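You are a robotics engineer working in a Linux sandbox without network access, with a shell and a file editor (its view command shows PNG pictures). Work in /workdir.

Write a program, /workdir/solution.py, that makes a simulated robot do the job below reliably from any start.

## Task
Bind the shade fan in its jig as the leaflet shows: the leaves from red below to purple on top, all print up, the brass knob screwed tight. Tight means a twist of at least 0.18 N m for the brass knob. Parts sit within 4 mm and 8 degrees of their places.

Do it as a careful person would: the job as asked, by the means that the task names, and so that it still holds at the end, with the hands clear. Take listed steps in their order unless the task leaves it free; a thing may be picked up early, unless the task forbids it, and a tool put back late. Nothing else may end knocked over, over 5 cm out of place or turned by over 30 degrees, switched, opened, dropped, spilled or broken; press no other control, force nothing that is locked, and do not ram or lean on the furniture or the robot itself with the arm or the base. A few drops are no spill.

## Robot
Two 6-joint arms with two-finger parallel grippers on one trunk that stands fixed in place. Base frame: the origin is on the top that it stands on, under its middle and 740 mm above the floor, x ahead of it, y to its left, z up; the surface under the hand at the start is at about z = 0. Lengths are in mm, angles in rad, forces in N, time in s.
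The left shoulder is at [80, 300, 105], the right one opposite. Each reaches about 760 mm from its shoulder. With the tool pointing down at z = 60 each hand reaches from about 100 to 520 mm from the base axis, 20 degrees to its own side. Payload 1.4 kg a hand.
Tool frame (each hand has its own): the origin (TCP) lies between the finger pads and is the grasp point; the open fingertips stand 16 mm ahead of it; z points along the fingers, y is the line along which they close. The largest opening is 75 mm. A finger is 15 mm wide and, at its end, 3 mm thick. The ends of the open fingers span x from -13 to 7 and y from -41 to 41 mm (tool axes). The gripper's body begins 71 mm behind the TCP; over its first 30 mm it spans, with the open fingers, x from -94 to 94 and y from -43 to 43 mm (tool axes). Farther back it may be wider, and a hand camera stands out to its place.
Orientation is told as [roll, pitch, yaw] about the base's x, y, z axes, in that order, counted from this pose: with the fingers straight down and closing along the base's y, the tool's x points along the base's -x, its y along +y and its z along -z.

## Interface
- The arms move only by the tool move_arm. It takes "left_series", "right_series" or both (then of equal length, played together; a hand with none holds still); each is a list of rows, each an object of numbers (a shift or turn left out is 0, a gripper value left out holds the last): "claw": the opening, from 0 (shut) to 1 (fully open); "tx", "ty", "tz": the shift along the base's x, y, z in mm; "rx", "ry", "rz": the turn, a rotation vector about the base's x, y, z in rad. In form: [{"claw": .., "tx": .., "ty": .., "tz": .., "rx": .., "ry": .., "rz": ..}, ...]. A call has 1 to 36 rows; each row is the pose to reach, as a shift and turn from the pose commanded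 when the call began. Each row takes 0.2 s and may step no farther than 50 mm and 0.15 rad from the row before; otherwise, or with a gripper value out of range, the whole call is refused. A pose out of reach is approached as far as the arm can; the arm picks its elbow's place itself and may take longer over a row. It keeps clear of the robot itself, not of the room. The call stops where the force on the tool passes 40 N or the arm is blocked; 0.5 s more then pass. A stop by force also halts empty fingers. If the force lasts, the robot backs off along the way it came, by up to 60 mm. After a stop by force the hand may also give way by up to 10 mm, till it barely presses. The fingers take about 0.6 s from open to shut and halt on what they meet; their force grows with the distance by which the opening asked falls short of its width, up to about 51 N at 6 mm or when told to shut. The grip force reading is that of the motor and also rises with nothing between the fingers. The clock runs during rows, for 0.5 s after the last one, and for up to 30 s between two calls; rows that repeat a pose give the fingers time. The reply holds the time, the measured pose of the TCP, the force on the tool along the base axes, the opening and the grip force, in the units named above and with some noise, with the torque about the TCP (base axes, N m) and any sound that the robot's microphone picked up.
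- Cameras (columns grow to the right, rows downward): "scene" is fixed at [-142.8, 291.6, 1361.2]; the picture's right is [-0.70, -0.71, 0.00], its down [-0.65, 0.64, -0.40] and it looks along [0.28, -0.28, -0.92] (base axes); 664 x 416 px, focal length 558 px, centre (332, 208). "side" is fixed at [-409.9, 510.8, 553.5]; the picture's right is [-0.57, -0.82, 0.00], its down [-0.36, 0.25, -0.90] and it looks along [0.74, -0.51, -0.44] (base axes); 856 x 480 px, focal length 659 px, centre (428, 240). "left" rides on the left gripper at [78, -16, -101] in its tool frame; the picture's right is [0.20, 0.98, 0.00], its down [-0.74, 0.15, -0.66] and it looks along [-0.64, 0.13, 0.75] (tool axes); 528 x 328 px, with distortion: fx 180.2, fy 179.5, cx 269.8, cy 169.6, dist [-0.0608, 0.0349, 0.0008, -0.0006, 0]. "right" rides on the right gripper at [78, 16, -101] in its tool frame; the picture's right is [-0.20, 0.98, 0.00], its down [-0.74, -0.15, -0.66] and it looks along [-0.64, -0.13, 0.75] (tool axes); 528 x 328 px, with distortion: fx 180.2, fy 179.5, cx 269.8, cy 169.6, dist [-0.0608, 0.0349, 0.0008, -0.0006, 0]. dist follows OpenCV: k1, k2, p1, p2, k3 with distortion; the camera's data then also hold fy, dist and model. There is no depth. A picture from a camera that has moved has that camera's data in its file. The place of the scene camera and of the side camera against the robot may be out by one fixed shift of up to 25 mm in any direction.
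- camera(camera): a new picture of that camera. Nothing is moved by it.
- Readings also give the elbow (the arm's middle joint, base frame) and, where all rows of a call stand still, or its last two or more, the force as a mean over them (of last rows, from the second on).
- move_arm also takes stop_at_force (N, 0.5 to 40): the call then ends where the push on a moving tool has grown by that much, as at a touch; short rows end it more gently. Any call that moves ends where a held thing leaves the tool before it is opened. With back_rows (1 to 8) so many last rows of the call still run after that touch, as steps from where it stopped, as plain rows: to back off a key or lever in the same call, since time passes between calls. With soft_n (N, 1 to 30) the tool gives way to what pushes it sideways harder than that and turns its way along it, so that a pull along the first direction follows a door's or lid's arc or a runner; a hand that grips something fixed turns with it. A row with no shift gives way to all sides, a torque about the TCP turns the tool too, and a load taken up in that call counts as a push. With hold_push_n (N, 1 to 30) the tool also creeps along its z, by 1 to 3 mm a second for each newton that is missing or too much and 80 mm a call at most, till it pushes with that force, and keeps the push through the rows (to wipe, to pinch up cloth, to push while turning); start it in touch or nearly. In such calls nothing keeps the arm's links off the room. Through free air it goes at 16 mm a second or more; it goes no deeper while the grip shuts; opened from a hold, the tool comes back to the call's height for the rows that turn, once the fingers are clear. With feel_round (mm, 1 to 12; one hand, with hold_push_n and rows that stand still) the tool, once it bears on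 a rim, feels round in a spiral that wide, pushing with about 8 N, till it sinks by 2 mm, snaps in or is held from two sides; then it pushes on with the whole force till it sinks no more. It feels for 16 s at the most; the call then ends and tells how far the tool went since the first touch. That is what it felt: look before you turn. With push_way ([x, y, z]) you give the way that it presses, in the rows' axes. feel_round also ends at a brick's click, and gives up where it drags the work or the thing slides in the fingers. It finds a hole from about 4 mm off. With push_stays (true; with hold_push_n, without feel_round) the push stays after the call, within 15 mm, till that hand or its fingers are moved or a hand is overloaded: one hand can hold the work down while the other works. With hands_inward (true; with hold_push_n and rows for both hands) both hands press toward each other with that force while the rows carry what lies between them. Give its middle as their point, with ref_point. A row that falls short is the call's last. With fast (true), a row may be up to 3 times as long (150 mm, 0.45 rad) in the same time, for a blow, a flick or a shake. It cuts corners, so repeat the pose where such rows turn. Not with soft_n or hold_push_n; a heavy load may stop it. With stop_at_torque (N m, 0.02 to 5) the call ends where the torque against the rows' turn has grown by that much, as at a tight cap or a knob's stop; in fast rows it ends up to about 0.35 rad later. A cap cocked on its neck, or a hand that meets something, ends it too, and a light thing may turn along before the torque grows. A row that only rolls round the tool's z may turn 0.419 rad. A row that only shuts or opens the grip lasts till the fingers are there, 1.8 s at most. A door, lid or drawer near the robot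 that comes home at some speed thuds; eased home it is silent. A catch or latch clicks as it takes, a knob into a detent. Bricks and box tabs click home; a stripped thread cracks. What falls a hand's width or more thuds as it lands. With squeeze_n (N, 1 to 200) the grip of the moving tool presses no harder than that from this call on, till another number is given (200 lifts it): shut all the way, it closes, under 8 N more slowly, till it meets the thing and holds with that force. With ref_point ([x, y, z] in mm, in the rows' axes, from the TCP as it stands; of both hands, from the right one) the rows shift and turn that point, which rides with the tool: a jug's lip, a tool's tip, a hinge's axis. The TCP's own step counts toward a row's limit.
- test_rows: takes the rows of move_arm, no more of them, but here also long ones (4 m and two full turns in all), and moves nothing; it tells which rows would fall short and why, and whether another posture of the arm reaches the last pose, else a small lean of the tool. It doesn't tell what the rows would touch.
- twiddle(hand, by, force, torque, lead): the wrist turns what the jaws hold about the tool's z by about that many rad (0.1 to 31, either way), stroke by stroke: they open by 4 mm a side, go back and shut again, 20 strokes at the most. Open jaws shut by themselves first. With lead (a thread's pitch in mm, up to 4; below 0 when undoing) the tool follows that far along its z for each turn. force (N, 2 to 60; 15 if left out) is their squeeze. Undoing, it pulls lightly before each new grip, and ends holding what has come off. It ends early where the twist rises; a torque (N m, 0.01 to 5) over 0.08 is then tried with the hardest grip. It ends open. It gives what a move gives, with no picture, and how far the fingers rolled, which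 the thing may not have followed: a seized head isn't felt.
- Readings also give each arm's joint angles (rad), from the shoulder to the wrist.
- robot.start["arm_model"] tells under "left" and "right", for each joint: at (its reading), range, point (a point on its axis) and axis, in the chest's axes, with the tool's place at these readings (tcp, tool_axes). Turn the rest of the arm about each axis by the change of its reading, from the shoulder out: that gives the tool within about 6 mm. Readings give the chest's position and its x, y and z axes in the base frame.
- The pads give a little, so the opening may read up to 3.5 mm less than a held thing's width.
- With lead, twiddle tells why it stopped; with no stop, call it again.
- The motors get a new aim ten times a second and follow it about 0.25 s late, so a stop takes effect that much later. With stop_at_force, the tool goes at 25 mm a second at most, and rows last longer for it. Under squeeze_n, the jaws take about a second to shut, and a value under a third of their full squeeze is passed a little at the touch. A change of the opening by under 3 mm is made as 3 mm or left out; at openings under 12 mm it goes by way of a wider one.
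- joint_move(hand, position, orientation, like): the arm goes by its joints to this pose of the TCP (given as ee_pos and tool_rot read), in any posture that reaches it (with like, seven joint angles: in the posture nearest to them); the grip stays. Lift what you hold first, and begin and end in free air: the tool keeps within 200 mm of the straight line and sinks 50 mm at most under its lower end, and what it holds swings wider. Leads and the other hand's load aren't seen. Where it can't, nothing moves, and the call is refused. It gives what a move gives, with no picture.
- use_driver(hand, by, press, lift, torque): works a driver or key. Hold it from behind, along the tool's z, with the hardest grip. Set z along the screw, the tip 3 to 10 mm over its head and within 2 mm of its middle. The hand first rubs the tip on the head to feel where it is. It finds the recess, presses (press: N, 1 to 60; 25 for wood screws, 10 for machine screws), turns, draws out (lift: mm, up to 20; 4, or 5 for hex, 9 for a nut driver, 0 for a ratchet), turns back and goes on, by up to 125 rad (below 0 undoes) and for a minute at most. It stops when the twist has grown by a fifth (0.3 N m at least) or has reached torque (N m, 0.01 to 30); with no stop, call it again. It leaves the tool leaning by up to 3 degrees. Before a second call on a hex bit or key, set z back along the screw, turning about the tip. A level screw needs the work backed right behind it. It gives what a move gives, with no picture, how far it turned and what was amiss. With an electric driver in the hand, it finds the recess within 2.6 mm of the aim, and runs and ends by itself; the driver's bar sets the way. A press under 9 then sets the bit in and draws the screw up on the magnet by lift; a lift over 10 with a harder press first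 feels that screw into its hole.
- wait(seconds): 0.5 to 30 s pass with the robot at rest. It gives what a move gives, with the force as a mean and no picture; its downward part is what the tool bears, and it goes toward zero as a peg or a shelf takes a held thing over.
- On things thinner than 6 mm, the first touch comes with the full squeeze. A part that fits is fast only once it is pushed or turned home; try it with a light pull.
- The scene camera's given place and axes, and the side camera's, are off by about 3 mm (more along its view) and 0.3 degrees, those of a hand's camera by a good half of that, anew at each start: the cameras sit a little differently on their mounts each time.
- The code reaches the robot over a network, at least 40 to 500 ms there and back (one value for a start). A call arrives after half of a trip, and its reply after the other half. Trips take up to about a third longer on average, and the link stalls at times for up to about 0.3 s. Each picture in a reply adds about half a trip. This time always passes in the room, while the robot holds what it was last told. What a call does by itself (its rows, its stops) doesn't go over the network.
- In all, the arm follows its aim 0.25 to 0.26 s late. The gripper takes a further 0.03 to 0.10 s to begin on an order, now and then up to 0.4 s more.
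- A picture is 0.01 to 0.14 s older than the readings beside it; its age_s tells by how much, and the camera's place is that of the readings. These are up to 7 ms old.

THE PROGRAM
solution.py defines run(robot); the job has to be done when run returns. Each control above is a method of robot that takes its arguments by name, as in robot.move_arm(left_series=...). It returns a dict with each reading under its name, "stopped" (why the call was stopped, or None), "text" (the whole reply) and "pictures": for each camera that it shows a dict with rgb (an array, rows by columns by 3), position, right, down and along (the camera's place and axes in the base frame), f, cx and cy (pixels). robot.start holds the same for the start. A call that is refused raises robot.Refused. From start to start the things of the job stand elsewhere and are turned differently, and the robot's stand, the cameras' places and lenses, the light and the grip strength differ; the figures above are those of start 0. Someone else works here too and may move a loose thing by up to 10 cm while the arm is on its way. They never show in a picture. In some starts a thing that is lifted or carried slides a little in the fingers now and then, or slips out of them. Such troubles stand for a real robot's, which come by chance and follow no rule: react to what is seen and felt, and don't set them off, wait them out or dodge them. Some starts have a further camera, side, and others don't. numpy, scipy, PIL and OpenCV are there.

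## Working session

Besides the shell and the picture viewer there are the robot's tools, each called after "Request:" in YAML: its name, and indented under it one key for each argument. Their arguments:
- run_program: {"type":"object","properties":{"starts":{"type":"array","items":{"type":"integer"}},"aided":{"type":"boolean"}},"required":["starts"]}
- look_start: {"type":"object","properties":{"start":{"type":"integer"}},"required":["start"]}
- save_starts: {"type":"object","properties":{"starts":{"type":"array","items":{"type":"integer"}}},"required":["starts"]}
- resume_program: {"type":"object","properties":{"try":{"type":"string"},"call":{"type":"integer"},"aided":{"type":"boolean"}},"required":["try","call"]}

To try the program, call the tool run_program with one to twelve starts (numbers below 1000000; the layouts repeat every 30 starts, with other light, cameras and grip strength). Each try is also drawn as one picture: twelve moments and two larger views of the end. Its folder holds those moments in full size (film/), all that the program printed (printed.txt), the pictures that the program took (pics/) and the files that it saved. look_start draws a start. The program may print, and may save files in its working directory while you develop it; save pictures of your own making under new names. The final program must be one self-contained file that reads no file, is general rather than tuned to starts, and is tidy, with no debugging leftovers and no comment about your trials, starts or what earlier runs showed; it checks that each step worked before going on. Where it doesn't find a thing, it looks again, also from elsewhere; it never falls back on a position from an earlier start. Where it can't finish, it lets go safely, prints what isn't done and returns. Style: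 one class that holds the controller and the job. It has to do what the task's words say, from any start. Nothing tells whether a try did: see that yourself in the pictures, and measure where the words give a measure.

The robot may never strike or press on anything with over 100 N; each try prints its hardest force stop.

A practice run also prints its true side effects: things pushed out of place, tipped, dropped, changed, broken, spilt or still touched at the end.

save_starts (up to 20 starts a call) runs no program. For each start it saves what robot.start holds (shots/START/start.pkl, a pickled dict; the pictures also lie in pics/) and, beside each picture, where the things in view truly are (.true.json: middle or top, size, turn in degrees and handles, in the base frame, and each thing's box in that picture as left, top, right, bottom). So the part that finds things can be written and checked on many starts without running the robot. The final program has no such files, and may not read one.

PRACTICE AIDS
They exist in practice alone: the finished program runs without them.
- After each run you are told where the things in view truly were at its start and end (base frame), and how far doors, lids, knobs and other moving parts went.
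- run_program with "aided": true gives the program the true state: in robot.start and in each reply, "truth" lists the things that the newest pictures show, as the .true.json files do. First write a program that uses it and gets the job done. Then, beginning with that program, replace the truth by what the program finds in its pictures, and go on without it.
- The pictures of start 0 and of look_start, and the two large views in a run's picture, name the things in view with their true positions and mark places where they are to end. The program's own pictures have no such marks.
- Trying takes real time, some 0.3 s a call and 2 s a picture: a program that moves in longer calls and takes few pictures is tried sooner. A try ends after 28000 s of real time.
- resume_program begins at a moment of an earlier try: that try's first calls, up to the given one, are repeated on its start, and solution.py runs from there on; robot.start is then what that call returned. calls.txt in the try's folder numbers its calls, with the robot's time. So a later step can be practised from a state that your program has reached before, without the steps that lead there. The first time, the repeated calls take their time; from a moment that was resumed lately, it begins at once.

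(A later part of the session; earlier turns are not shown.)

```bash
cd /workdir && cat src/d_job.py | head -520
```

```text
# ---------------------------------------------------------------- ways to hold the things

TIPS = np.array([(7, 0, 16), (-5, 0, 16)], float)


def hand_points(opening):
    """Points on the outside of the hand; all but the fingertips carry a margin."""
    back = [(-14, 9), (-24, -2), (-34, -13), (-45, -22), (-58, -30), (-72, -38), (-97, -44)]
    finger = [(x, y, 16) for x in (7, 1, -5) for y in (0, 4)] + [(x, y, z) for x, z in back for y in (0, 9)]
    finger += [(9, 8, 0), (9, 14, -20), (9, 20, -40), (-20, 16, -30), (-40, 20, -50)]
    body = [(x, y, z) for x, z in ((-97, -60), (-97, -100), (0, -62), (45, -62), (100, -80), (105, -130)) for y in (0, 43)]
    half = np.r_[np.array(finger, float) + (0, opening / 2, 0), body]
    return np.r_[half, half * (1, -1, 1)]


def grip_at(point, yaw, tilt, depth):
    R = turn(UP * np.radians(yaw)) @ turn([0, -np.radians(tilt), 0]) @ DOWN
    return pose(R, np.array(point) - depth * R[:, 2])


def grips_of(name):
    """The ways to hold a thing, each with its cost: poses of the tool in the thing's frame."""
    if name == 'knob':
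        return [(2 * abs(tilt), grip_at((0, 0, 6), yaw, tilt, 10) @ shift(x=-3 * (tilt < 0)))
                for yaw in range(0, 360, 15) for tilt in (-22, -11, 0, 10, 20, 30)]
    if name == 'back cover':
        return [(abs(tilt) + .3 * abs(yaw - 180), grip_at(HOLE + UP * 29, yaw, tilt, 8))
                for yaw in range(0, 360, 15) for tilt in range(-10, 41, 10)]
    return [(abs(tilt) + cost, grip_at((x, 0, 2), yaw, tilt, 9))
            for x, yaw, cost in ((-20, 0, 0), (2, 180, 12), (20, 0, 30), (-25, 180, 30), (30, 180, 30))
            for tilt in range(-10, 36, 5)]


def suits_jig(name, grip):
    """Whether a thing that is held like this can be seen well enough, with the fingers clear of the jig's pins."""
    if name == 'knob':
        return -.17 < grip[2, 0] < .45
    if name == 'back cover':
        return abs(grip[2, 0]) < .3
    x = apply(grip, TIPS.mean(0))[0]
    return -34 < x < -5 if grip[0, 0] < 0 else -16 < x < 22


def width_of(name):
    return {'knob': 2 * KNOB_RADIUS, 'back cover': 6}.get(name, WIDTH)


# ---------------------------------------------------------------- the job

HANDS = ('left', 'right')
STICTION = np.array([6, 11, -10, 7, 7, 8]) * 1e-3
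CRUISE = 135
MARGIN = 9
PATIENCE = 4500
AREA = np.array([(-20, -720), (520, 720)])
MAP = np.array([(-80, -800), (760, 800)])
NEAR = (.025, .025, .03, 5, 5, 3), (10, 4, 2, 2)
STEADY = (.004, .004, .008, 1.5, 1.5, .7), (5, 2, 2)
STRIDE = .135
CAUGHT = 6
SPOTS = np.stack(np.mgrid[-10:10.1:.25, -10:10.1:.25], -1)


def clears_pole(arm, q):
    """Whether the wrist's motor and the hand stay off the pole that leans back from the trunk."""
    tool, _, axes = chain(arm, q)
    points = np.r_[[apply(tool, arm.wrist) + 72 * arm.sign[1] * axes[4]], apply(tool, hand_points(50))]
    gaps = np.hypot(points[:, 0] + .27 * (points[:, 2] - 90).clip(0), points[:, 1])
    return gaps[0] > 68 and gaps[1:].min() > 38


def alike(T, U, limit):
    return norm((T - U)[:3] * (60, 60, 60, 1)) < limit


def belief_round(spot, spread):
    """A map of SPOTS that tells how likely each is, for something that should be at this spot."""
    return (1 + (norm(SPOTS - spot, axis=2) / spread) ** 2 / 6) ** -4


class FanBinder:
    def __init__(self, robot):
        self.robot, self.now = robot, robot.start
        chest = np.array(robot.start['chest position'])
        self.arms = {hand: make_arm(robot.start['arm_model'][hand], chest) for hand in HANDS}
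        self.aims = {hand: self.joints(hand) for hand in HANDS}
        self.mounts = {hand: inv(self.tool(hand)) @ make_view(robot.start['pictures'][hand]).pose for hand in HANDS}
        self.hand = HANDS[0]
        self.parked = set()
        self.places = {}
        self.scene_shift = np.eye(4)
        self.bare = self.clutter = None
        self.layers, self.top = 0, None
        self.post = HOLE + UP * (SEAT + POST)
        self.load = self.held = None
        self.sights, self.tried, self.rests, self.barred, self.margin = {}, [], [], [], MARGIN
        self.stroke, self.bias, self.turns, self.tips = [], 0, 0, -4

    # ------------------------------------------------------------ moving

    @property
    def arm(self):
        return self.arms[self.hand]

    def joints(self, hand):
        return np.array(self.now[hand + '_joint angles'])[JOINTS]

    def tool(self, hand):
        R = Rotation.from_euler('xyz', self.now[hand + '_tool_rot']).as_matrix()
        return pose(R @ DOWN, self.now[hand + '_ee_pos'])

    def opening(self):
        return self.now[self.hand + '_grip_width']

    def holds(self, name):
        return abs(self.opening() - width_of(name) + .7) < 2.6

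    def series(self, route, opening=None):
        start, turned, rows = forward(self.arm, self.aims[self.hand]), np.zeros(3), []
        for q in route:
            T = forward(self.arm, q)
            least = rotation_vector(T @ inv(start))
            turned = min((least + 2 * np.pi * k * unit(least) for k in (0, -1, 1)), key=lambda v: norm(v - turned))
            values = np.r_[T[:3, 3] - start[:3, 3], turned]
            rows.append(dict(zip(('tx', 'ty', 'tz', 'rx', 'ry', 'rz'), values.tolist())))
            if opening is not None:
                rows[-1]['claw'] = opening / 75
        return {self.hand + '_series': rows}

    def play(self, route, opening=None, **options):
        """Takes the working hand through these joint angles, one row for each."""
        self.parked.discard(self.hand)
        for first in range(0, len(route), 36):
            part = route[first:first + 36]
            self.now = self.robot.move_arm(**self.series(part, opening), **options)
            self.aims[self.hand] = part[-1].copy()
            short = re.search(r'out of reach\D*(\d*)', self.now['text'])
            if short:
                self.barred.append((self.hand, forward(self.arm, part[:int(short.group(1) or 0) or None][-1]), 20))
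            if self.now['stopped'] or short:
                self.aims[self.hand] = self.joints(self.hand)
                raise RuntimeError('the arm stopped: %s' % (self.now['stopped'] or 'out of reach'))

    def move(self, marks, pace=25, settle=False, **options):
        """Moves through these joint angles; to settle, it ends with a dying shake that frees the sticking joints."""
        route, before = [], self.aims[self.hand]
        for q in marks:
            for count in range(1, 200):
                part = [before + (q - before) * i / count for i in range(count + 1)]
                poses = [forward(self.arm, p) for p in part]
                if all(norm(A[:3, 3] - B[:3, 3]) < pace and norm(rotation_vector(A @ inv(B))) < .14
                       for A, B in zip(poses, poses[1:])):
                    break
            route, before = route + part[1:], q
        if settle:
            route += [before + STICTION * size for size in (2.6, -2.4, 2.1, -1.9, 1.7, -1.4, 1.2, -1, 0)]
        self.play(route, **options)
        if settle:
            off = self.joints(self.hand) - self.aims[self.hand]
            if abs(off).max() > .06:
                raise RuntimeError('something holds the hand back')
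            self.aims[self.hand] += off - .6 * np.clip(off, -.006, .006)

    def go(self, *poses, **options):
        self.move([lean_to_reach(self.arm, T) for T in poses], **options)

    def grip(self, opening, **options):
        self.play([self.aims[self.hand]] * 2, opening, **options)

    def dipped(self, q, depth, point=(0, 0, 0)):
        """The joint angles at which a point that rides with the tool has sunk this far by the shoulder alone."""
        T, points, axes = chain(self.arm, q)
        return q + np.eye(6)[1] * depth / -np.cross(axes[1], apply(T, point) - points[1])[2]

    def poise(self, T, height, point=(0, 0, 0), **options):
        """Settles where a dip by this height leads to the pose."""
        self.move([self.dipped(lean_to_reach(self.arm, T), -height, point)], pace=12, settle=True, **options)

    def dip(self, depth, point=(0, 0, 0)):
        """Sinks by the shoulder alone, so that the other joints stay where they have settled."""
        q = self.aims[self.hand].copy()
        q[1] = self.joints(self.hand)[1] + STICTION[1]
        self.move([self.dipped(q, depth, point)], pace=3)

    def aloft(self, T):
        """Joint angles above this pose at which the hand and its load pass over the work and round the robot."""
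        load = apply(inv(self.held), body_of(self.load)) if self.load else TIPS
        T = shift(z=max(0, CRUISE - T[2, 3])) @ T
        for _ in range(8):
            q = lean_to_reach(self.arm, T)
            points = apply(forward(self.arm, q), load)
            push = np.r_[0., 0., max(0, 86 - points[:, 2].min())]
            for centre, room in ((np.zeros(2), 65), (self.arm.base, 85)):
                push[:2] += unit(T[:2, 3] - centre) * max(0, room - norm(points[:, :2] - centre, axis=1).min())
            if norm(push) < 1:
                break
            T = shift(*push) @ T
        return q

    def way(self, start, end):
        """Joint angles from above one pose to above another, as straight as the arm's own base allows."""
        ends = [self.aloft(start), self.aloft(end)]
        a, b = (forward(self.arm, q)[:3, 3] - np.r_[self.arm.base, 0] for q in ends)
        angles = np.arctan2([a[1], b[1]], [a[0], b[0]])
        least = min(norm(a[:2]), norm(b[:2]), 240)
        count = int(max(norm(b - a) / 42, abs(ends[1] - ends[0]).sum() / .25)) + 1
        marks = []
        for part in np.arange(1, count) / count:
            point, angle = a + part * (b - a), angles[0] + part * (angles[1] - angles[0])
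            point[:2] = self.arm.base + max(norm(point[:2]), least) * np.array([np.cos(angle), np.sin(angle)])
            marks.append(self.aloft(pose(forward(self.arm, ends[0] + part * (ends[1] - ends[0]))[:3, :3], point)))
        return [ends[0]] + marks + [ends[1]]

    def rise(self):
        T = forward(self.arm, self.aims[self.hand])
        marks = [lean_to_reach(self.arm, shift(z=z) @ T) for z in (12, 28, 50) if T[2, 3] + z < CRUISE - 10]
        self.move(marks + [self.aloft(T)])

    def travel(self, T, **options):
        if forward(self.arm, self.aims[self.hand])[2, 3] < CRUISE - 30:
            self.rise()
        marks = self.way(forward(self.arm, self.aims[self.hand]), T)
        self.move(marks, pace=46, **options)
        off = self.joints(self.hand) - marks[-1]
        if abs(off).max() > .03:
            self.aims[self.hand] += off
            self.move(marks[-1:])
            stuck = abs(self.joints(self.hand) - marks[-1] - off) < .4 * abs(off)
            self.aims[self.hand] -= off * stuck

    def is_barred(self, hand, T):
        return any(other == hand and alike(T, U, limit) for other, U, limit in self.barred)

    def tries(self, hand, T, limit):
        """How often this hand has been at about this pose for the thing in hand."""
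        return sum(other == hand and alike(T, U, limit) for other, U in self.tried)

    def passes(self, T, margin=0):
        """Asks the robot whether the hand can get to this pose, and that far round it, without meeting the robot."""
        marks = self.way(forward(self.arm, self.aims[self.hand]), T)
        round_it = [shift(*margin * way) @ T for way in np.array([(0, 0), (1, 0), (0, 1), (-1, 0), (0, -1)])]
        route = marks[:-1:len(marks) // 30 + 1] + marks[-1:] + [lean_to_reach(self.arm, U) for U in round_it]
        if all(clears_pole(self.arm, q) for q in route[1:]):
            if not self.robot.test_rows(**self.series(route)).get(self.hand + ' hand would fall short'):
                return True
        self.barred.append((self.hand, T, 3 + self.margin))
        return False

    def relax(self):
        """Settles for less room round the hand from now on."""
        self.barred, self.margin = [], self.margin / 3

    def narrow(self, name):
        """The opening with which the fingers go down beside a thing."""
        return max(34, width_of(name) + (18 if self.margin == MARGIN else 13))

    def wide(self, name):
        """The opening on the way to a thing: full for the sake of the view, unless room is short."""
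        return 75 if self.margin == MARGIN else self.narrow(name)

    def park(self):
        """Swings the working hand out to its own side, clear of the work and of the scene camera's view."""
        side = 1 if self.hand == 'left' else -1
        if self.hand not in self.parked:
            self.travel(level(*(self.arm.base + (-30, side * 260)), CRUISE, side * 1.7) @ pose(DOWN))
            self.parked.add(self.hand)

    def use(self, hand):
        self.hand = HANDS[1 - HANDS.index(hand)]
        self.park()
        self.hand = hand

    # ------------------------------------------------------------ looking

    def look(self):
        view = make_view(self.robot.camera(camera=self.hand)['pictures'][self.hand])
        view.tool = view.pose @ inv(self.mounts[self.hand])
        cover_gripper(view, view.tool, self.opening())
        return view

    def overview(self, picture=None):
        view = make_view(picture or self.robot.camera(camera='scene')['pictures']['scene'])
        view.pose = self.scene_shift @ view.pose
        cover(view, corners_of((-42, -42, 0), (42, 42, 95)))
        for hand in HANDS:
            cover_arm(view, self.arms[hand], self.joints(hand))
        return view

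    def filled(self):
        """How many plates lie in the jig, counting one that doesn't lie right yet."""
        stray = [T for name, T in self.places.items() if name in PLATES[self.layers:][:1] and name != self.load]
        return self.layers + sum(norm((T - self.places['jig'])[:2, 3]) < 45 for T in stray if 'jig' in self.places)

    def spot(self, view, name):
        """Where the scene camera may show a thing; the less striking ones are sought apart from the known ones."""
        view = SimpleNamespace(**{**vars(view), 'free': view.free.copy()})
        for other, T in self.places.items():
            if other != name and name not in LEAVES:
                cover(view, apply(T, body_of(other)), 1)
        return hints(view, name, self.filled(), *AREA)

    def explore(self):
        """Maps the table with the scene camera, with the arms in two places, and sets that camera right by the jig."""
        views = [self.overview(self.robot.start['pictures']['scene'])]
        for self.hand in HANDS:
            self.park()
        views.append(self.overview())
        for name in LEAVES + ['jig', 'front cover', 'back cover', 'knob']:
            score, T = max((self.spot(view, name)[0] for view in views), key=lambda found: found[0])
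            if score > .4:
                self.places[name] = T
        rough = self.places.get('jig')
        self.locate('jig')
        if rough is not None and norm(self.places['jig'][:2, 3] - rough[:2, 3]) < 40:
            self.scene_shift = shift(*(self.places['jig'] - rough)[:2, 3])
            self.places = {name: T if name == 'jig' else self.scene_shift @ T for name, T in self.places.items()}
        for view in views:
            view.pose = self.scene_shift @ view.pose
        busy, seen = np.swapaxes([occupied(view, *MAP) for view in views], 0, 1)
        busy, seen = busy.any(0) & (busy | ~seen).all(0), seen.any(0)
        self.bare, strange = seen & ~busy, np.uint8(busy)
        for name, T in self.places.items():
            outline = apply(T, body_of(name) + 14 * np.sign(body_of(name)))[:, :2]
            cv2.fillConvexPoly(strange, cv2.convexHull(np.int32((outline - MAP[0]) / CELL)[:, ::-1].copy()), 0)
        self.clutter = 1.4 * CELL * (cv2.distanceTransform(strange, cv2.DIST_L2, 3) - 1).clip(0)

    def hover(self, point, spared):
        """Brings a hand's camera over this point, in a new way each time if it can; spared hands come last."""
        options = []
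        for hand, arm in self.arms.items():
            out = point[:2] - arm.base
            radius = min(max(norm(out), 175), 135 + .6 * norm(out))
            for roll in np.arange(-3, 4) * .6 if norm(out) < 620 else []:
                T = level(*(arm.base + radius * unit(out)), CRUISE, np.arctan2(out[1], out[0]) + roll) @ pose(DOWN)
                T = T @ shift(x=10)
                cost = radius / 10 + 4 * abs(roll) + self.crowding(T, 75) / 4 + 5 * (hand != self.hand)
                options.append((cost + 100 * (hand in spared) + 4 * self.tries(hand, T, 30), hand, T))
        for _, hand, T in sorted(options, key=lambda option: option[0]):
            self.use(hand)
            if self.passes(T):
                self.tried.append((hand, T))
                self.travel(T, opening=75)
                return True
        return False

    def guesses(self, name):
        """Places to look for a thing: where it was, where the scene camera hints at it, then everywhere."""
        if name in self.places:
            yield self.places[name]
        self.park()
        view = self.overview()
        yield from (T for score, T in self.spot(view, name) if score > .2)
        middle = self.places.get(name, self.places.get('jig', shift(250)))[:2, 3]
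        spots = [(x, y) for x in (110, 260, 410) for y in range(-630, 631, 180) if abs(abs(y) - 300) > 100 or x > 150]

        def remoteness(spot):
            return norm(spot - middle) + 400 * plan_view(view, np.subtract(spot, 80), np.add(spot, 80), 0)[1].mean()

        yield from (shift(*spot) for spot in sorted(spots, key=remoteness))

    def locate(self, name):
        """Finds a thing with a hand's camera, looking from right above it."""
        spared = list(self.sights) if name != 'jig' and self.margin < MARGIN else []
        for guess in self.guesses(name):
            if name == 'jig' and self.layers:
                guess = pose(self.places[name][:3, :3], guess[:3, 3])
            for attempt in range(3):
                if not self.hover(guess[:3, 3], spared):
                    break
                view = self.look()
                T = recognise(view, name, guess, self.filled(), self.top)
                if T is None:
                    break
                if norm((T - guess)[:2, 3]) < 30 * (1 + attempt):
                    self.places[name] = T
                    return view
                guess = T
        raise LookupError('the %s is nowhere to be seen' % name)

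    def refind(self, view, name, doubt=None):
        """Brings the place of a thing up to date from this picture; doubt: how far off it may be, if that is known."""
        was = self.places[name]
        found = doubt and fit(view, name, shape_of(name, self.filled(), self.top), was, *doubt)
        T = found.pose if found and found.share > .5 else recognise(view, name, was, self.filled(), self.top, 60)
        if T is not None:
            self.places[name] = T
        if T is None or norm((T - was)[:3, 3]) > (25 if doubt else 70) or norm(rotation_vector(T @ inv(was))) > .3:
            raise RuntimeError('the %s is not where it was' % name)
        return T

    def find_top(self, view):
        """Finds how the uppermost plate lies in the jig, which then helps to find the jig."""
        self.top, name = None, PLATES[self.layers - 1]
        for doubt in (NEAR, None):
            jig = self.refind(view, 'jig', doubt)
            found = fit(view, name, shape_of(name), jig @ shift(z=SEAT + THICK * (self.layers - 1)),
                        (1e-4, 1e-4, .02, 2, 2, .01), (5, 2, 2))
            if found.share > .55:
                self.top = inv(jig) @ found.pose
                break
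        return self.refind(view, 'jig', NEAR)

    def find_load(self, view, least=.45):
        """Finds how the hand holds its load now, and marks what the load hides. A slip has to show clearly."""
        if not self.holds(self.load):
            raise RuntimeError('the %s is not in the fingers' % self.load)
        shape = seen_from(self.held, shape_of(self.load))
        shape = plain(shape) if 'cover' in self.load else shape
        best = fit(view, self.load, shape, view.tool, (.004, .03, .004, 1, .3, .7), (4, 2, 2))
        spread = (.03, .05, .05, 2, 2.5, 2.5) if self.load == 'back cover' else (.03, .05, .025, 4, 2.5, 3)
        pivot, slides = shift(z=9), (0,) if self.load in ('knob', 'back cover') else (0, 12, -12)
        for pitch, slide in [(p, s) for p in (0, .15, -.15, .3, -.3, .5, -.5) for s in slides]:
            guess = view.tool @ pivot @ pose(turn([0, pitch, 0]), (slide, 0, 0)) @ inv(pivot)
            found = fit(view, self.load, shape, guess, spread, (14, 5, 2, 2))
            if found.share > best.share + .06 and found.score > best.score:
                best = found
            if best.share > .68:
                break
        if best.share < least:
            raise RuntimeError('the %s lies askew in the fingers' % self.load)
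        T = best.pose @ inv(self.held)
        self.held = inv(T) @ view.tool
        cover(view, apply(T, body_of(self.load)))
        return T

    def watch(self, view=None):
        """The load's pose in the jig's frame."""
        view = view or self.look()
        T = self.find_load(view)
        return inv(self.refind(view, 'jig', STEADY)) @ T

    # ------------------------------------------------------------ planning

    def crowding(self, T, opening):
        """The cost of a pose of the hand near the trunk or an arm's base."""
        points = apply(T, hand_points(opening))
        gaps = [norm(points[:, :2] - centre, axis=1).min() for centre in [(0, 0)] + [arm.base for arm in self.arms.values()]]
        return 2 * max(0, 90 - min(gaps))

    def strain(self, hand, T, opening=50):
        q = inverse(self.arms[hand], T)
        room = slack(self.arms[hand], q)
        if room < .07 or norm(T[:2, 3]) < 220 and not clears_pole(self.arms[hand], q):
            return np.inf
        return 3 / room + self.crowding(T, opening)

    def heights(self, points, but):
        """How high things stand under these points; what is unknown is taken to rise steeply from its outline."""
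        cells = np.clip(np.round((points[:, :2] - MAP[0]) / CELL), 0, np.array(self.clutter.shape) - 1).astype(int)
        tops = self.clutter[cells[:, 0], cells[:, 1]]
        for name, T in self.places.items():
            x, y, _ = apply(inv(level(*T[:3, 3], yaw_of(T))), points).T
            for x0, y0, length, width, top in blocks_of(name, self.layers) if name != but else []:
                tops = np.maximum(tops, (T[2, 3] + top) * ((abs(x - x0) < length + 3) & (abs(y - y0) < width + 3)))
        return tops

    def hindrance(self, name, hand, T):
        """The cost of taking or leaving a thing with the tool at this pose."""
        cost = self.strain(hand, T)
        if cost < np.inf:
            points = apply(T, hand_points(width_of(name) + 18))
            cost += 4 * np.maximum(self.heights(points, name) - points[:, 2].clip(0), 0).max()
        return cost

    def on_post(self, z, yaw):
        return level(self.post[0], self.post[1], z, yaw)

    def turned(self, yaw):
        return self.places['jig'] @ self.on_post(SEAT + POST - 3, yaw)

    def sweep(self, hand, grip):
        """The yaws in the jig, in clockwise order, through which this hand can turn the knob in one stroke."""
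        yaws, best, run = -np.arange(0, 4 * np.pi, STRIDE), [], []
        for yaw in yaws:
            T = self.turned(yaw) @ grip
            run = run + [yaw] if self.strain(hand, T) < 130 and not self.is_barred(hand, T) else []
            best = max(best, run, key=len)
        return best[max(0, len(best) - 21) // 2:][:21]

    def goal(self, name, hand, grip):
        """Where a thing is in the jig's frame as it meets the tip of the post, or None if it can't get there."""
        if name == 'knob':
            yaws = self.sweep(hand, grip)
            return self.on_post(self.post[2], yaws[0]) if len(yaws) > 4 else None
        if name == 'back cover':
            return shift(z=self.post[2])
        return self.on_post(self.post[2], np.arctan2(-self.post[1], PINS[0][0] - self.post[0])) @ pose(t=-HOLE)

    def placing(self, name, hand, grip):
        """The cost of bringing a thing, held like this, into the jig."""
        if not suits_jig(name, grip):
            return np.inf
        if name == 'knob':
            count = len(self.sweep(hand, grip))
            return 3 * (21 - count) if count > 4 else np.inf
        return max(self.strain(hand, self.places['jig'] @ shift(z=z) @ grip) for z in (SEAT + THICK * self.layers, 73))

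    def plan(self, name):
        """Chooses a hand and a grip, and tells whether they serve all the way into the jig."""
        options, costs = [], {}
        places = {hand: self.sights.get(hand, self.places[name]) for hand in HANDS}
        for hand in HANDS:
            for cost, grip in grips_of(name):
                T = places[hand] @ grip
                cost += self.hindrance(name, hand, T) + 5 * (hand != self.hand) + 25 * self.tries(hand, T, 20)
                if cost < np.inf:
                    key = hand, round(grip[2, 0], 2) if name == 'knob' else len(options)
                    if key not in costs:
                        costs[key] = self.placing(name, hand, grip)
                    options += [(cost + costs[key], hand, grip, True), (cost + 200, hand, grip, False)]
        for cost, hand, grip, direct in sorted(options, key=lambda option: option[0]):
            goal = self.goal(name, hand, grip) if direct and cost < np.inf else None
            poses = [places[hand] @ grip] + ([] if goal is None else [self.places['jig'] @ goal @ grip])
            if cost < np.inf and not any(self.is_barred(hand, T) for T in poses):
                self.use(hand)
                if abs(self.opening() - self.wide(name)) > 4:
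                    self.grip(self.wide(name))
                if all(self.passes(T, self.margin) for T in poses):
```

```bash
cd /workdir && sed -n '520,960p' src/d_job.py
```

```text
                if all(self.passes(T, self.margin) for T in poses):
                    self.places[name] = places[hand]
                    return grip, goal is not None
        self.relax()
        raise RuntimeError('the %s is out of reach' % name)

    def resting_places(self):
        """Places to put the load down, best first: where it came from, then bare spots of the table."""
        name, origin, jig = self.load, self.places[self.load], self.places['jig']
        busy, seen = occupied(self.overview(), *MAP)
        room = cv2.distanceTransform(np.uint8(self.bare & ~(busy & seen)), cv2.DIST_L2, 3) * CELL
        spine = [(x, 0, 0) for x in ((0,) if name == 'knob' else np.linspace(-62, 62, 7))]
        places = []
        for x in range(100, 440, 20):
            for y in range(-640, 641, 20):
                apart = min(norm(((x, y) - arm.base) * (1, .7)) for arm in self.arms.values())
                cost = norm((x, y) - jig[:2, 3]) / 20 + 2 * max(0, 150 - apart)
                for yaw in np.radians(np.arange(0, 360, 15)):
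                    T = level(x, y, 0, yaw)
                    cells = np.round((apply(T, spine)[:, :2] - MAP[0]) / CELL).astype(int)
                    gap = room[cells[:, 0], cells[:, 1]].min()
                    if gap > 32:
                        places.append((cost + 3 * max(0, 52 - gap), T))
        if origin[2, 2] > .997 and origin[2, 3] < 21 and norm((origin - jig)[:2, 3]) > 90:
            places.append((-50, origin))
        onward = [(cost + self.placing(name, hand, grip), hand, grip) for hand in HANDS
                  for cost, grip in grips_of(name) if abs(grip[2, 0]) < (.1 if name in ('knob', 'back cover') else .3)]
        onward = [option for option in onward if option[0] < np.inf]
        ranked = []
        for cost, T in sorted(places, key=lambda place: place[0]):
            if len(ranked) > 8 and cost > ranked[8][0] - 10:
                break
            cost += self.hindrance(name, self.hand, T @ self.held) + 30 * sum(alike(T, U, 45) for U in self.rests)
            if cost < np.inf:
                cost += min([300] + [more + self.strain(hand, T @ grip) for more, hand, grip in onward])
                ranked = sorted(ranked + [(cost, T)], key=lambda place: place[0])
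        return [T for _, T in ranked[:12]]

    # ------------------------------------------------------------ taking and leaving

    def overhang(self, grip):
        """How far the fingertips stand out below a thing that is held like this."""
        return max(0, -apply(grip, TIPS)[:, 2].min())

    def take(self, name, grip):
        self.tried.append((self.hand, self.places[name] @ grip))
        self.sights.pop(self.hand, None)
        self.travel(self.places[name] @ grip, opening=self.wide(name))
        T = self.sights[self.hand] = self.refind(self.look(), name)
        self.grip(self.narrow(name))
        if self.strain(self.hand, T @ grip) == np.inf or not self.passes(T @ grip, self.margin / 2):
            raise RuntimeError('the %s cannot be taken like this' % name)
        across = (T @ grip)[:3, 1]
        self.go(shift(*35 * unit(UP - across * across[2])) @ T @ grip)
        T = self.refind(self.look(), name, NEAR)
        on_table = T[2, 3] < 8 and name != 'back cover'
        self.poise(shift(z=self.overhang(grip) * on_table) @ T @ grip, 7)
        self.dip(10 if on_table else 7)
        held = inv(T) @ self.tool(self.hand)
        held[:3, 3] -= held[:3, 1] * (held[:3, 1] @ (held[:3, 3] - grip[:3, 3]))
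        self.sights = {}
        self.grip(0, squeeze_n=35)
        if not self.holds(name):
            raise RuntimeError('the fingers missed the %s' % name)
        self.load, self.held = name, held

    def let_go(self):
        self.grip(self.narrow(self.load))
        self.load = self.held = None
        self.rise()

    def put_down(self):
        """Leaves the load where it can be taken anew."""
        for T in self.resting_places():
            on_table = T[2, 3] < 8
            if self.passes(T @ self.held, self.margin / 2):
                self.travel(T @ self.held)
                self.find_load(self.look(), 0)
                self.go(shift(z=25) @ T @ self.held)
                self.go(shift(z=self.overhang(self.held) * on_table - 2) @ T @ self.held, pace=5)
                self.places[self.load] = T
                return self.let_go()
        raise LookupError('there is no room to put the %s down' % self.load)

    # ------------------------------------------------------------ working in the jig

    def survey(self, name, grip):
        """With the empty hand: finds the post, and the jig as it shows from where this thing will go on."""
        seat = shift(z=8) @ self.goal(name, self.hand, grip) @ grip
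        self.travel(self.places['jig'] @ seat, opening=self.wide(name))
        self.refind(self.look(), 'jig')
        if self.layers and self.filled() == self.layers:
            aside = self.places['jig'] @ shift(*(self.post - apply(seat, (30, 0, 12)))[:2], 8) @ seat
            if self.strain(self.hand, aside) < 45 and not self.is_barred(self.hand, aside):
                self.go(aside)
            view = self.look()
            jig = self.find_top(view)
            tip = fit(view, 'post', lambda eye: post_shape(self.layers, eye), jig @ pose(t=self.post),
                      (.005, .005, .001, 1, 1, .1), (3, 2, 2))
            if tip.share > .5:
                self.post[:2] += .8 * (apply(inv(jig), tip.pose[:3, 3]) - self.post)[:2]
        if name == 'knob':
            return self.survey_stroke(grip)
        self.go(self.places['jig'] @ seat)
        self.refind(self.look(), 'jig', NEAR)

    def survey_stroke(self, grip):
        """With the empty hand: where the tip of the post shows from each part of a stroke that turns the knob."""
        yaws, tips = [], []
        while not yaws or not all(self.passes(self.turned(yaw) @ grip, self.margin) for yaw in yaws[-1:] + yaws[:-1:4]):
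            yaws = self.sweep(self.hand, grip)
            if len(yaws) < 5:
                self.relax()
                raise RuntimeError('the hand cannot turn the knob')
        marks = np.linspace(yaws[-1], yaws[0], len(yaws) // 6 + 3)
        for yaw in marks:
            seat = self.places['jig'] @ self.on_post(self.post[2] + 8, yaw) @ grip
            if tips:
                self.go(seat)
            else:
                self.travel(seat, opening=self.wide('knob'))
                self.go(self.refind(self.look(), 'jig') @ self.on_post(self.post[2] + 8, yaw) @ grip)
            tips.append(apply(self.refind(self.look(), 'jig', NEAR), self.post))
        curve = np.polyfit(marks, tips, 2)
        self.stroke = [pose(self.places['jig'][:3, :3] @ turn(UP * yaw), np.polyval(curve, yaw)) for yaw in yaws]

    def approach(self, goal):
        """Brings the load over the jig."""
        self.travel(self.places['jig'] @ goal @ self.held)
        self.find_load(self.look())
        self.go(self.places['jig'] @ shift(z=14) @ goal @ self.held)
        self.watch()

    def check_reach(self):
        if self.placing(self.load, self.hand, self.held) == np.inf:
            raise RuntimeError('the %s has shifted too far in the fingers' % self.load)

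    def seat_cover(self):
        """Lowers the back cover between the jig's pins."""
        self.approach(shift(z=self.post[2]))
        marks = np.array([(-64, 0, 0), (60, 0, 0)])
        for height in (72, 42):
            for _ in range(6):
                self.check_reach()
                self.go(self.places['jig'] @ shift(z=height) @ self.held, pace=12, settle=True)
                if abs(apply(self.watch(), marks) - marks)[:, :2].max() < 1.4:
                    break
        self.go(self.places['jig'] @ shift(z=SEAT - 3) @ self.held, pace=6)

    def align(self, goal, hole, belief, drift):
        """Settles where a dip has good odds to bring the hole onto the post; tells where it will land, and from what height."""
        odds = cv2.GaussianBlur(belief, (0, 0), 3)
        best = SPOTS[np.unravel_index(odds.argmax(), odds.shape)]
        for attempt in range(10):
            self.check_reach()
            point = apply(inv(self.held), hole)
            self.poise(self.places['jig'] @ shift(*best - drift) @ goal @ self.held, 4.5, point)
            seen = self.watch()
            off, q = apply(seen, hole) - (*self.post[:2], goal[2, 3]), self.joints(self.hand)
            before, after = (apply(inv(self.places['jig']) @ forward(self.arm, p), point)
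                             for p in (q, self.dipped(q, off[2] + 1, point)))
            landing = (off + after - before)[:2] + drift
            worth = odds.flat[norm(SPOTS - landing, axis=2).argmin()] / odds.max()
            swing = abs(apply(seen, (PINS[0][0], 0, 0))[1]) if self.load != 'knob' else 0
            if worth > .85 - .05 * attempt and swing < 1.6 + .06 * attempt and 1 < off[2] < 9:
                break
        return landing, off[2]

    def touch(self, goal, hole, belief, drift=0):
        """Dips the load toward the post; tells where its hole should land, where it has got to, and the tool's height."""
        landing, height = self.align(goal, hole, belief, drift)
        self.dip(height + goal[2, 3] - self.post[2] + 7.5, apply(inv(self.held), hole))
        view = self.look()
        return landing, apply(self.watch(view), hole) - self.post, view.tool[2, 3]

    def back_off(self):
        self.go(shift(z=12) @ forward(self.arm, self.aims[self.hand]), pace=6)
        self.watch()

    def thread(self, goal):
        """Brings the load's hole onto the post; each miss tells where the post is not.

        The knob sinks only a little, and the camera tells its distance poorly. So it first touches the
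        tip beside its hole, to learn how high that is by the joints and how high it seems."""
        self.approach(goal)
        sight = apply(goal @ self.held, self.mounts[self.hand][:3, 3]) - self.post
        knob, slant = self.load == 'knob', sight[:2] / sight[2]
        hole = np.zeros(3) if knob else HOLE
        seems, heights, drift, odds = [-.8], [], np.zeros(2), 1
        if knob:
            _, landed, height = self.touch(shift(z=1.5) @ goal, hole, belief_round(7 * (goal @ self.held)[:2, 1], 2.5))
            seems.append(landed[2])
            heights.append(height)
            self.back_off()
        for _ in range(20 if knob else 12):
            error = np.clip(np.median(seems), -4, 4)
            belief = odds * (belief_round(.8 * error * slant, 1.3) if knob else belief_round(-.4 * slant, 1))
            landing, landed, height = self.touch(shift(z=np.clip(seems[-1], 0, 4) * knob) @ goal, hole, belief, drift)
            if (height < np.percentile(heights, 75) - 1.5) if knob else (landed[2] < min(error, -.8) - 2.5):
                return shift(*landed[:2]) @ goal
            seems.append(landed[2])
            heights.append(height)
            odds = odds * (1 - .85 / (1 + np.exp((norm(SPOTS - landed[:2], axis=2) - 1.1) / .25)))
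            drift = np.clip(drift + .4 * (landed[:2] - landing), -1.5, 1.5)
            self.back_off()
        raise RuntimeError('the %s does not go onto the post' % self.load)

    def lay_plate(self):
        """Threads a leaf or the front cover and lowers it onto the stack."""
        aim = self.thread(self.goal(self.load, self.hand, self.held))
        low = SEAT + THICK * self.layers + self.overhang(self.held) + 1 - self.post[2]
        if low < -10:
            start = self.joints(self.hand)
            q = lean_to_reach(self.arm, self.places['jig'] @ shift(z=low) @ aim @ self.held)
            self.move([q + np.clip(3 * (q - start), -abs(STICTION), abs(STICTION))], pace=5)

    def ease_plate(self):
        """Moves a plate that is on the post off the pin that holds it up, and down onto the stack."""
        way = np.clip(40 * self.watch()[:2, 2], -2.5, 2.5)
        self.go(self.places['jig'] @ shift(*way, SEAT + THICK * self.layers) @ self.held, pace=2, settle=True)

    def check_plate(self, name, above):
        """Makes sure that this plate lies flat in its place on the stack."""
        place = shift(z=SEAT + THICK * self.layers)
        self.top = None
        slop = 2.8 if self.layers == 2 else 4.5 if self.layers == 1 else 5.5
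        for height in (12, 40, 25):
            self.go(self.places['jig'] @ shift(z=height) @ above, opening=self.wide(name))
            view = self.look()
            jig = self.refind(view, 'jig', NEAR)
            found = fit(view, name, shape_of(name), jig @ place, (.04, .03, .02, 2.5, 2, 2.5), (8, 3, 2, 2))
            self.places[name] = found.pose
            off = apply(inv(jig) @ found.pose, body_of(name)) - apply(place, body_of(name))
            if is_good(view, name, found) and abs(off[:, :2]).max() < 3.6 and off[:, 2].max() < slop:
                return
        raise RuntimeError('the %s does not lie right' % name)

    def route(self, grip, z=0):
        """Joint angles for a stroke that turns the knob; grip: the tool's pose at the tip of the post."""
        return [lean_to_reach(self.arm, T @ shift(z=z) @ grip) for T in self.stroke]

    def turn_knob(self, route):
        """Follows a stroke; tells how many steps the hand got through, and whether the fingers slipped."""
        try:
            self.move(route)
        except RuntimeError:
            steps, slipped = self.progress(route), 'left the tool' in self.now['text']
            if not slipped:
                self.stroke = self.stroke[:max(5, steps)]
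            return steps, slipped
        return len(route) - 1, False

    def progress(self, route):
        return int(np.argmin([norm(q - self.aims[self.hand]) for q in route]))

    def start_knob(self):
        """Sets the knob on the post and gives it its first turn."""
        self.bias, self.turns = np.clip(apply(inv(self.held), (0, 0, 6))[1], -3.5, 3.5), 0
        self.thread(self.on_post(self.post[2], yaw_of(inv(self.places['jig']) @ self.stroke[0])))
        self.follow_post(1)
        self.turn_knob(self.route(inv(self.stroke[0]) @ self.tool(self.hand), -4))
        self.places['knob'] = self.tool(self.hand) @ inv(self.held)
        self.let_go()

    def follow_post(self, part):
        """Shifts the stroke toward where the post was last seen from its beginning."""
        drift = part * (apply(self.places['jig'], self.post) - self.stroke[0][:3, 3])
        self.stroke = [shift(*drift) @ T for T in self.stroke]

    def knob_gap(self):
        """How far the knob stands above the front cover, if it shows on the post."""
        view = self.look()
        jig = self.refind(view, 'jig', NEAR)
        found = fit(view, 'knob', knob_shape, jig @ self.on_post(62, 0), (.01, .01, .001, .7, .7, 3), (6, 2, 2))
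        self.places['knob'] = found.pose
        x, y, z = apply(inv(jig), found.pose[:3, 3])
        if is_good(view, 'knob', found) and norm((x, y) - self.post[:2]) < 4:
            return z - SEAT - THICK * self.layers
        return np.nan

    def twist(self):
        return self.now[self.hand + '_moment'][2]

    def strive(self, route, **options):
        """Plays these rows with the knob in hand; tells whether its twist or a slip has ended them."""
        try:
            self.play(route, **options)
        except RuntimeError:
            reason = re.search('torque|left the tool', self.now['stopped'] or '')
            if not reason:
                raise
            return reason.group()
        return None

    def tighten(self, route, enough):
        """Turns slowly till the twist rises, then on in small steps; tells whether it got to be enough."""
        slowly = [a + (b - a) * part for a, b in zip(route, route[1:]) for part in (1 / 3, 2 / 3, 1)][:36]
        if self.strive(slowly, stop_at_torque=.2) == 'torque' and abs(self.joints(self.hand) - route[-1])[5] > .25:
            axis = shift(y=self.bias)
            start = forward(self.arm, self.aims[self.hand]) @ axis
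            for angle in np.arange(1, 17) * .02:
                q = lean_to_reach(self.arm, start @ level(0, 0, 0, angle) @ inv(axis))
                if self.strive([q] * 3) or not self.holds('knob'):
                    break
                if self.twist() > enough:
                    return True
        return False

    def screw_knob(self, seen_on_post):
        """Turns the knob down with a light grip that slips at the end, then tight with a firm one."""
        grip = pose(DOWN) @ shift(0, -self.bias, -16)
        self.survey_stroke(grip)
        gaps, friction, seated = [9], [.05], False
        while self.turns < 110:
            gaps.append(self.knob_gap())
            if np.isnan(gaps[-1]) and self.turns < CAUGHT and not seen_on_post:
                raise RuntimeError('the knob is not on the post')
            self.follow_post(.5)
            firm = seated or all(gap < .6 for gap in gaps[-3:]) or self.turns > 42
            self.move(self.route(grip, self.tips + 3 * (self.turns < 9))[:1], pace=8, settle=True, opening=44)
            self.grip(0, squeeze_n=200 if firm else 12)
            route, idle = self.route(grip, self.tips), np.clip(np.median(friction), .03, .15)
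            if self.holds('knob') and not firm:
                seated = self.turn_knob(route)[1] or self.twist() > idle + .1
                friction += [self.twist()] * int(gaps[-1] > 1.5 and not seated)
            elif self.holds('knob') and self.tighten(route, .29 + idle):
                self.grip(self.narrow('knob'))
                self.go(shift(z=12) @ forward(self.arm, self.aims[self.hand]))
                if self.knob_gap() > 3 and self.turns < 28:
                    raise RuntimeError('the knob jams above the cover')
                return
            steps = self.progress(route)
            self.turns += STRIDE * steps
            if not self.holds('knob'):
                self.tips += 2 * np.sign(self.opening() - 2 * KNOB_RADIUS)
                if not -9 < self.tips < 3:
                    self.turns, self.tips = 0, -4
                    raise RuntimeError('the fingers miss the knob')
            self.grip(self.narrow('knob'))
            self.move(self.route(grip, 4)[steps::-1])
        raise LookupError('the knob does not get tight')

    # ------------------------------------------------------------ the whole job

    def sits_on_post(self, view, name):
        """Whether a thing, just found in this picture, is on the post; its distance from the camera is told poorly."""
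        hole = apply(self.places[name], HOLE * (name != 'knob'))
        if name == 'back cover' or norm(hole - apply(self.places['jig'], self.post)) > 70:
            return False
        eye, hole = apply(inv(self.refind(view, 'jig')), [view.pose[:3, 3], hole])
        seats = [(*self.post[:2], SEAT + THICK * self.layers + z) for z in range(9)]
        miss = norm(np.cross(seats - eye, unit(hole - eye)), axis=1).min()
        return miss < 6 and (name == 'knob' or hole[2] < self.post[2] - 7)

    def fit_in(self, name):
        """One go at a thing; tells whether it is in, or has only been put down within better reach."""
        threaded = self.turns >= CAUGHT or self.sits_on_post(self.locate(name), name)
        if threaded and name == 'knob':
            self.use(max(HANDS, key=lambda hand: len(self.sweep(hand, grip_at((0, 0, 0), 0, 0, 16)))))
            self.screw_knob(True)
            return True
        self.sights = {hand: T for hand, T in self.sights.items() if norm((T - self.places[name])[:3, 3]) < 45}
        self.sights.setdefault(self.hand, self.places[name])
        grip, direct = self.plan(name)
        self.rests += [self.places[name]] * (1 if direct else 3)
        if direct:
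            self.survey(name, grip)
        self.take(name, grip)
        if threaded and direct:
            self.ease_plate()
        else:
            self.rise()
            self.find_load(self.look())
            if not direct or self.placing(name, self.hand, self.held) == np.inf:
                self.put_down()
                return False
            if name == 'knob':
                self.start_knob()
                self.screw_knob(False)
                return True
            self.seat_cover() if name == 'back cover' else self.lay_plate()
        self.places[name] = self.places['jig'] @ shift(z=SEAT + THICK * self.layers)
        self.let_go()
        self.check_plate(name, self.goal(name, self.hand, grip) @ grip)
        del self.places[name]
        self.layers += 1
        return True

    def recover(self):
        """Gets the hand empty and up in the air."""
        self.top = None
        self.grip(None)
        if self.load and self.opening() < 2.5:
            self.places[self.load] = level(*self.tool(self.hand)[:2, 3], 0, 0)
            self.load = self.held = None
        if self.load:
            self.rise()
            self.put_down()
        else:
            self.grip(min(75, max(34, self.opening() + 14)))
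            self.rise()

    def add(self, name):
        self.sights, self.tried, self.rests, self.barred, self.margin = {}, [], [], [], MARGIN
        trouble = None
        for go in range(1, 21):
            if self.now['clock'] > PATIENCE:
                raise LookupError('it takes too long')
            if go % 5 == 0:
                self.relax()
            try:
                if trouble:
                    self.recover()
                    self.locate('jig')
                trouble = None
                if self.fit_in(name):
                    return
            except (RuntimeError, self.robot.Refused) as error:
                trouble = error
        raise LookupError(trouble or 'the %s cannot be brought to the jig' % name)

    def run(self):
        try:
            self.explore()
            for name in PLATES + ['knob']:
                self.add(name)
        except (LookupError, RuntimeError, self.robot.Refused) as error:
            print('Not done: %s (%s).' % (', '.join((PLATES + ['knob'])[self.layers:]), error))
        for _ in range(3):
            try:
                self.recover()
                return self.park()
            except (LookupError, RuntimeError, self.robot.Refused) as error:
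                print('The hand is not clear yet (%s).' % error)
```

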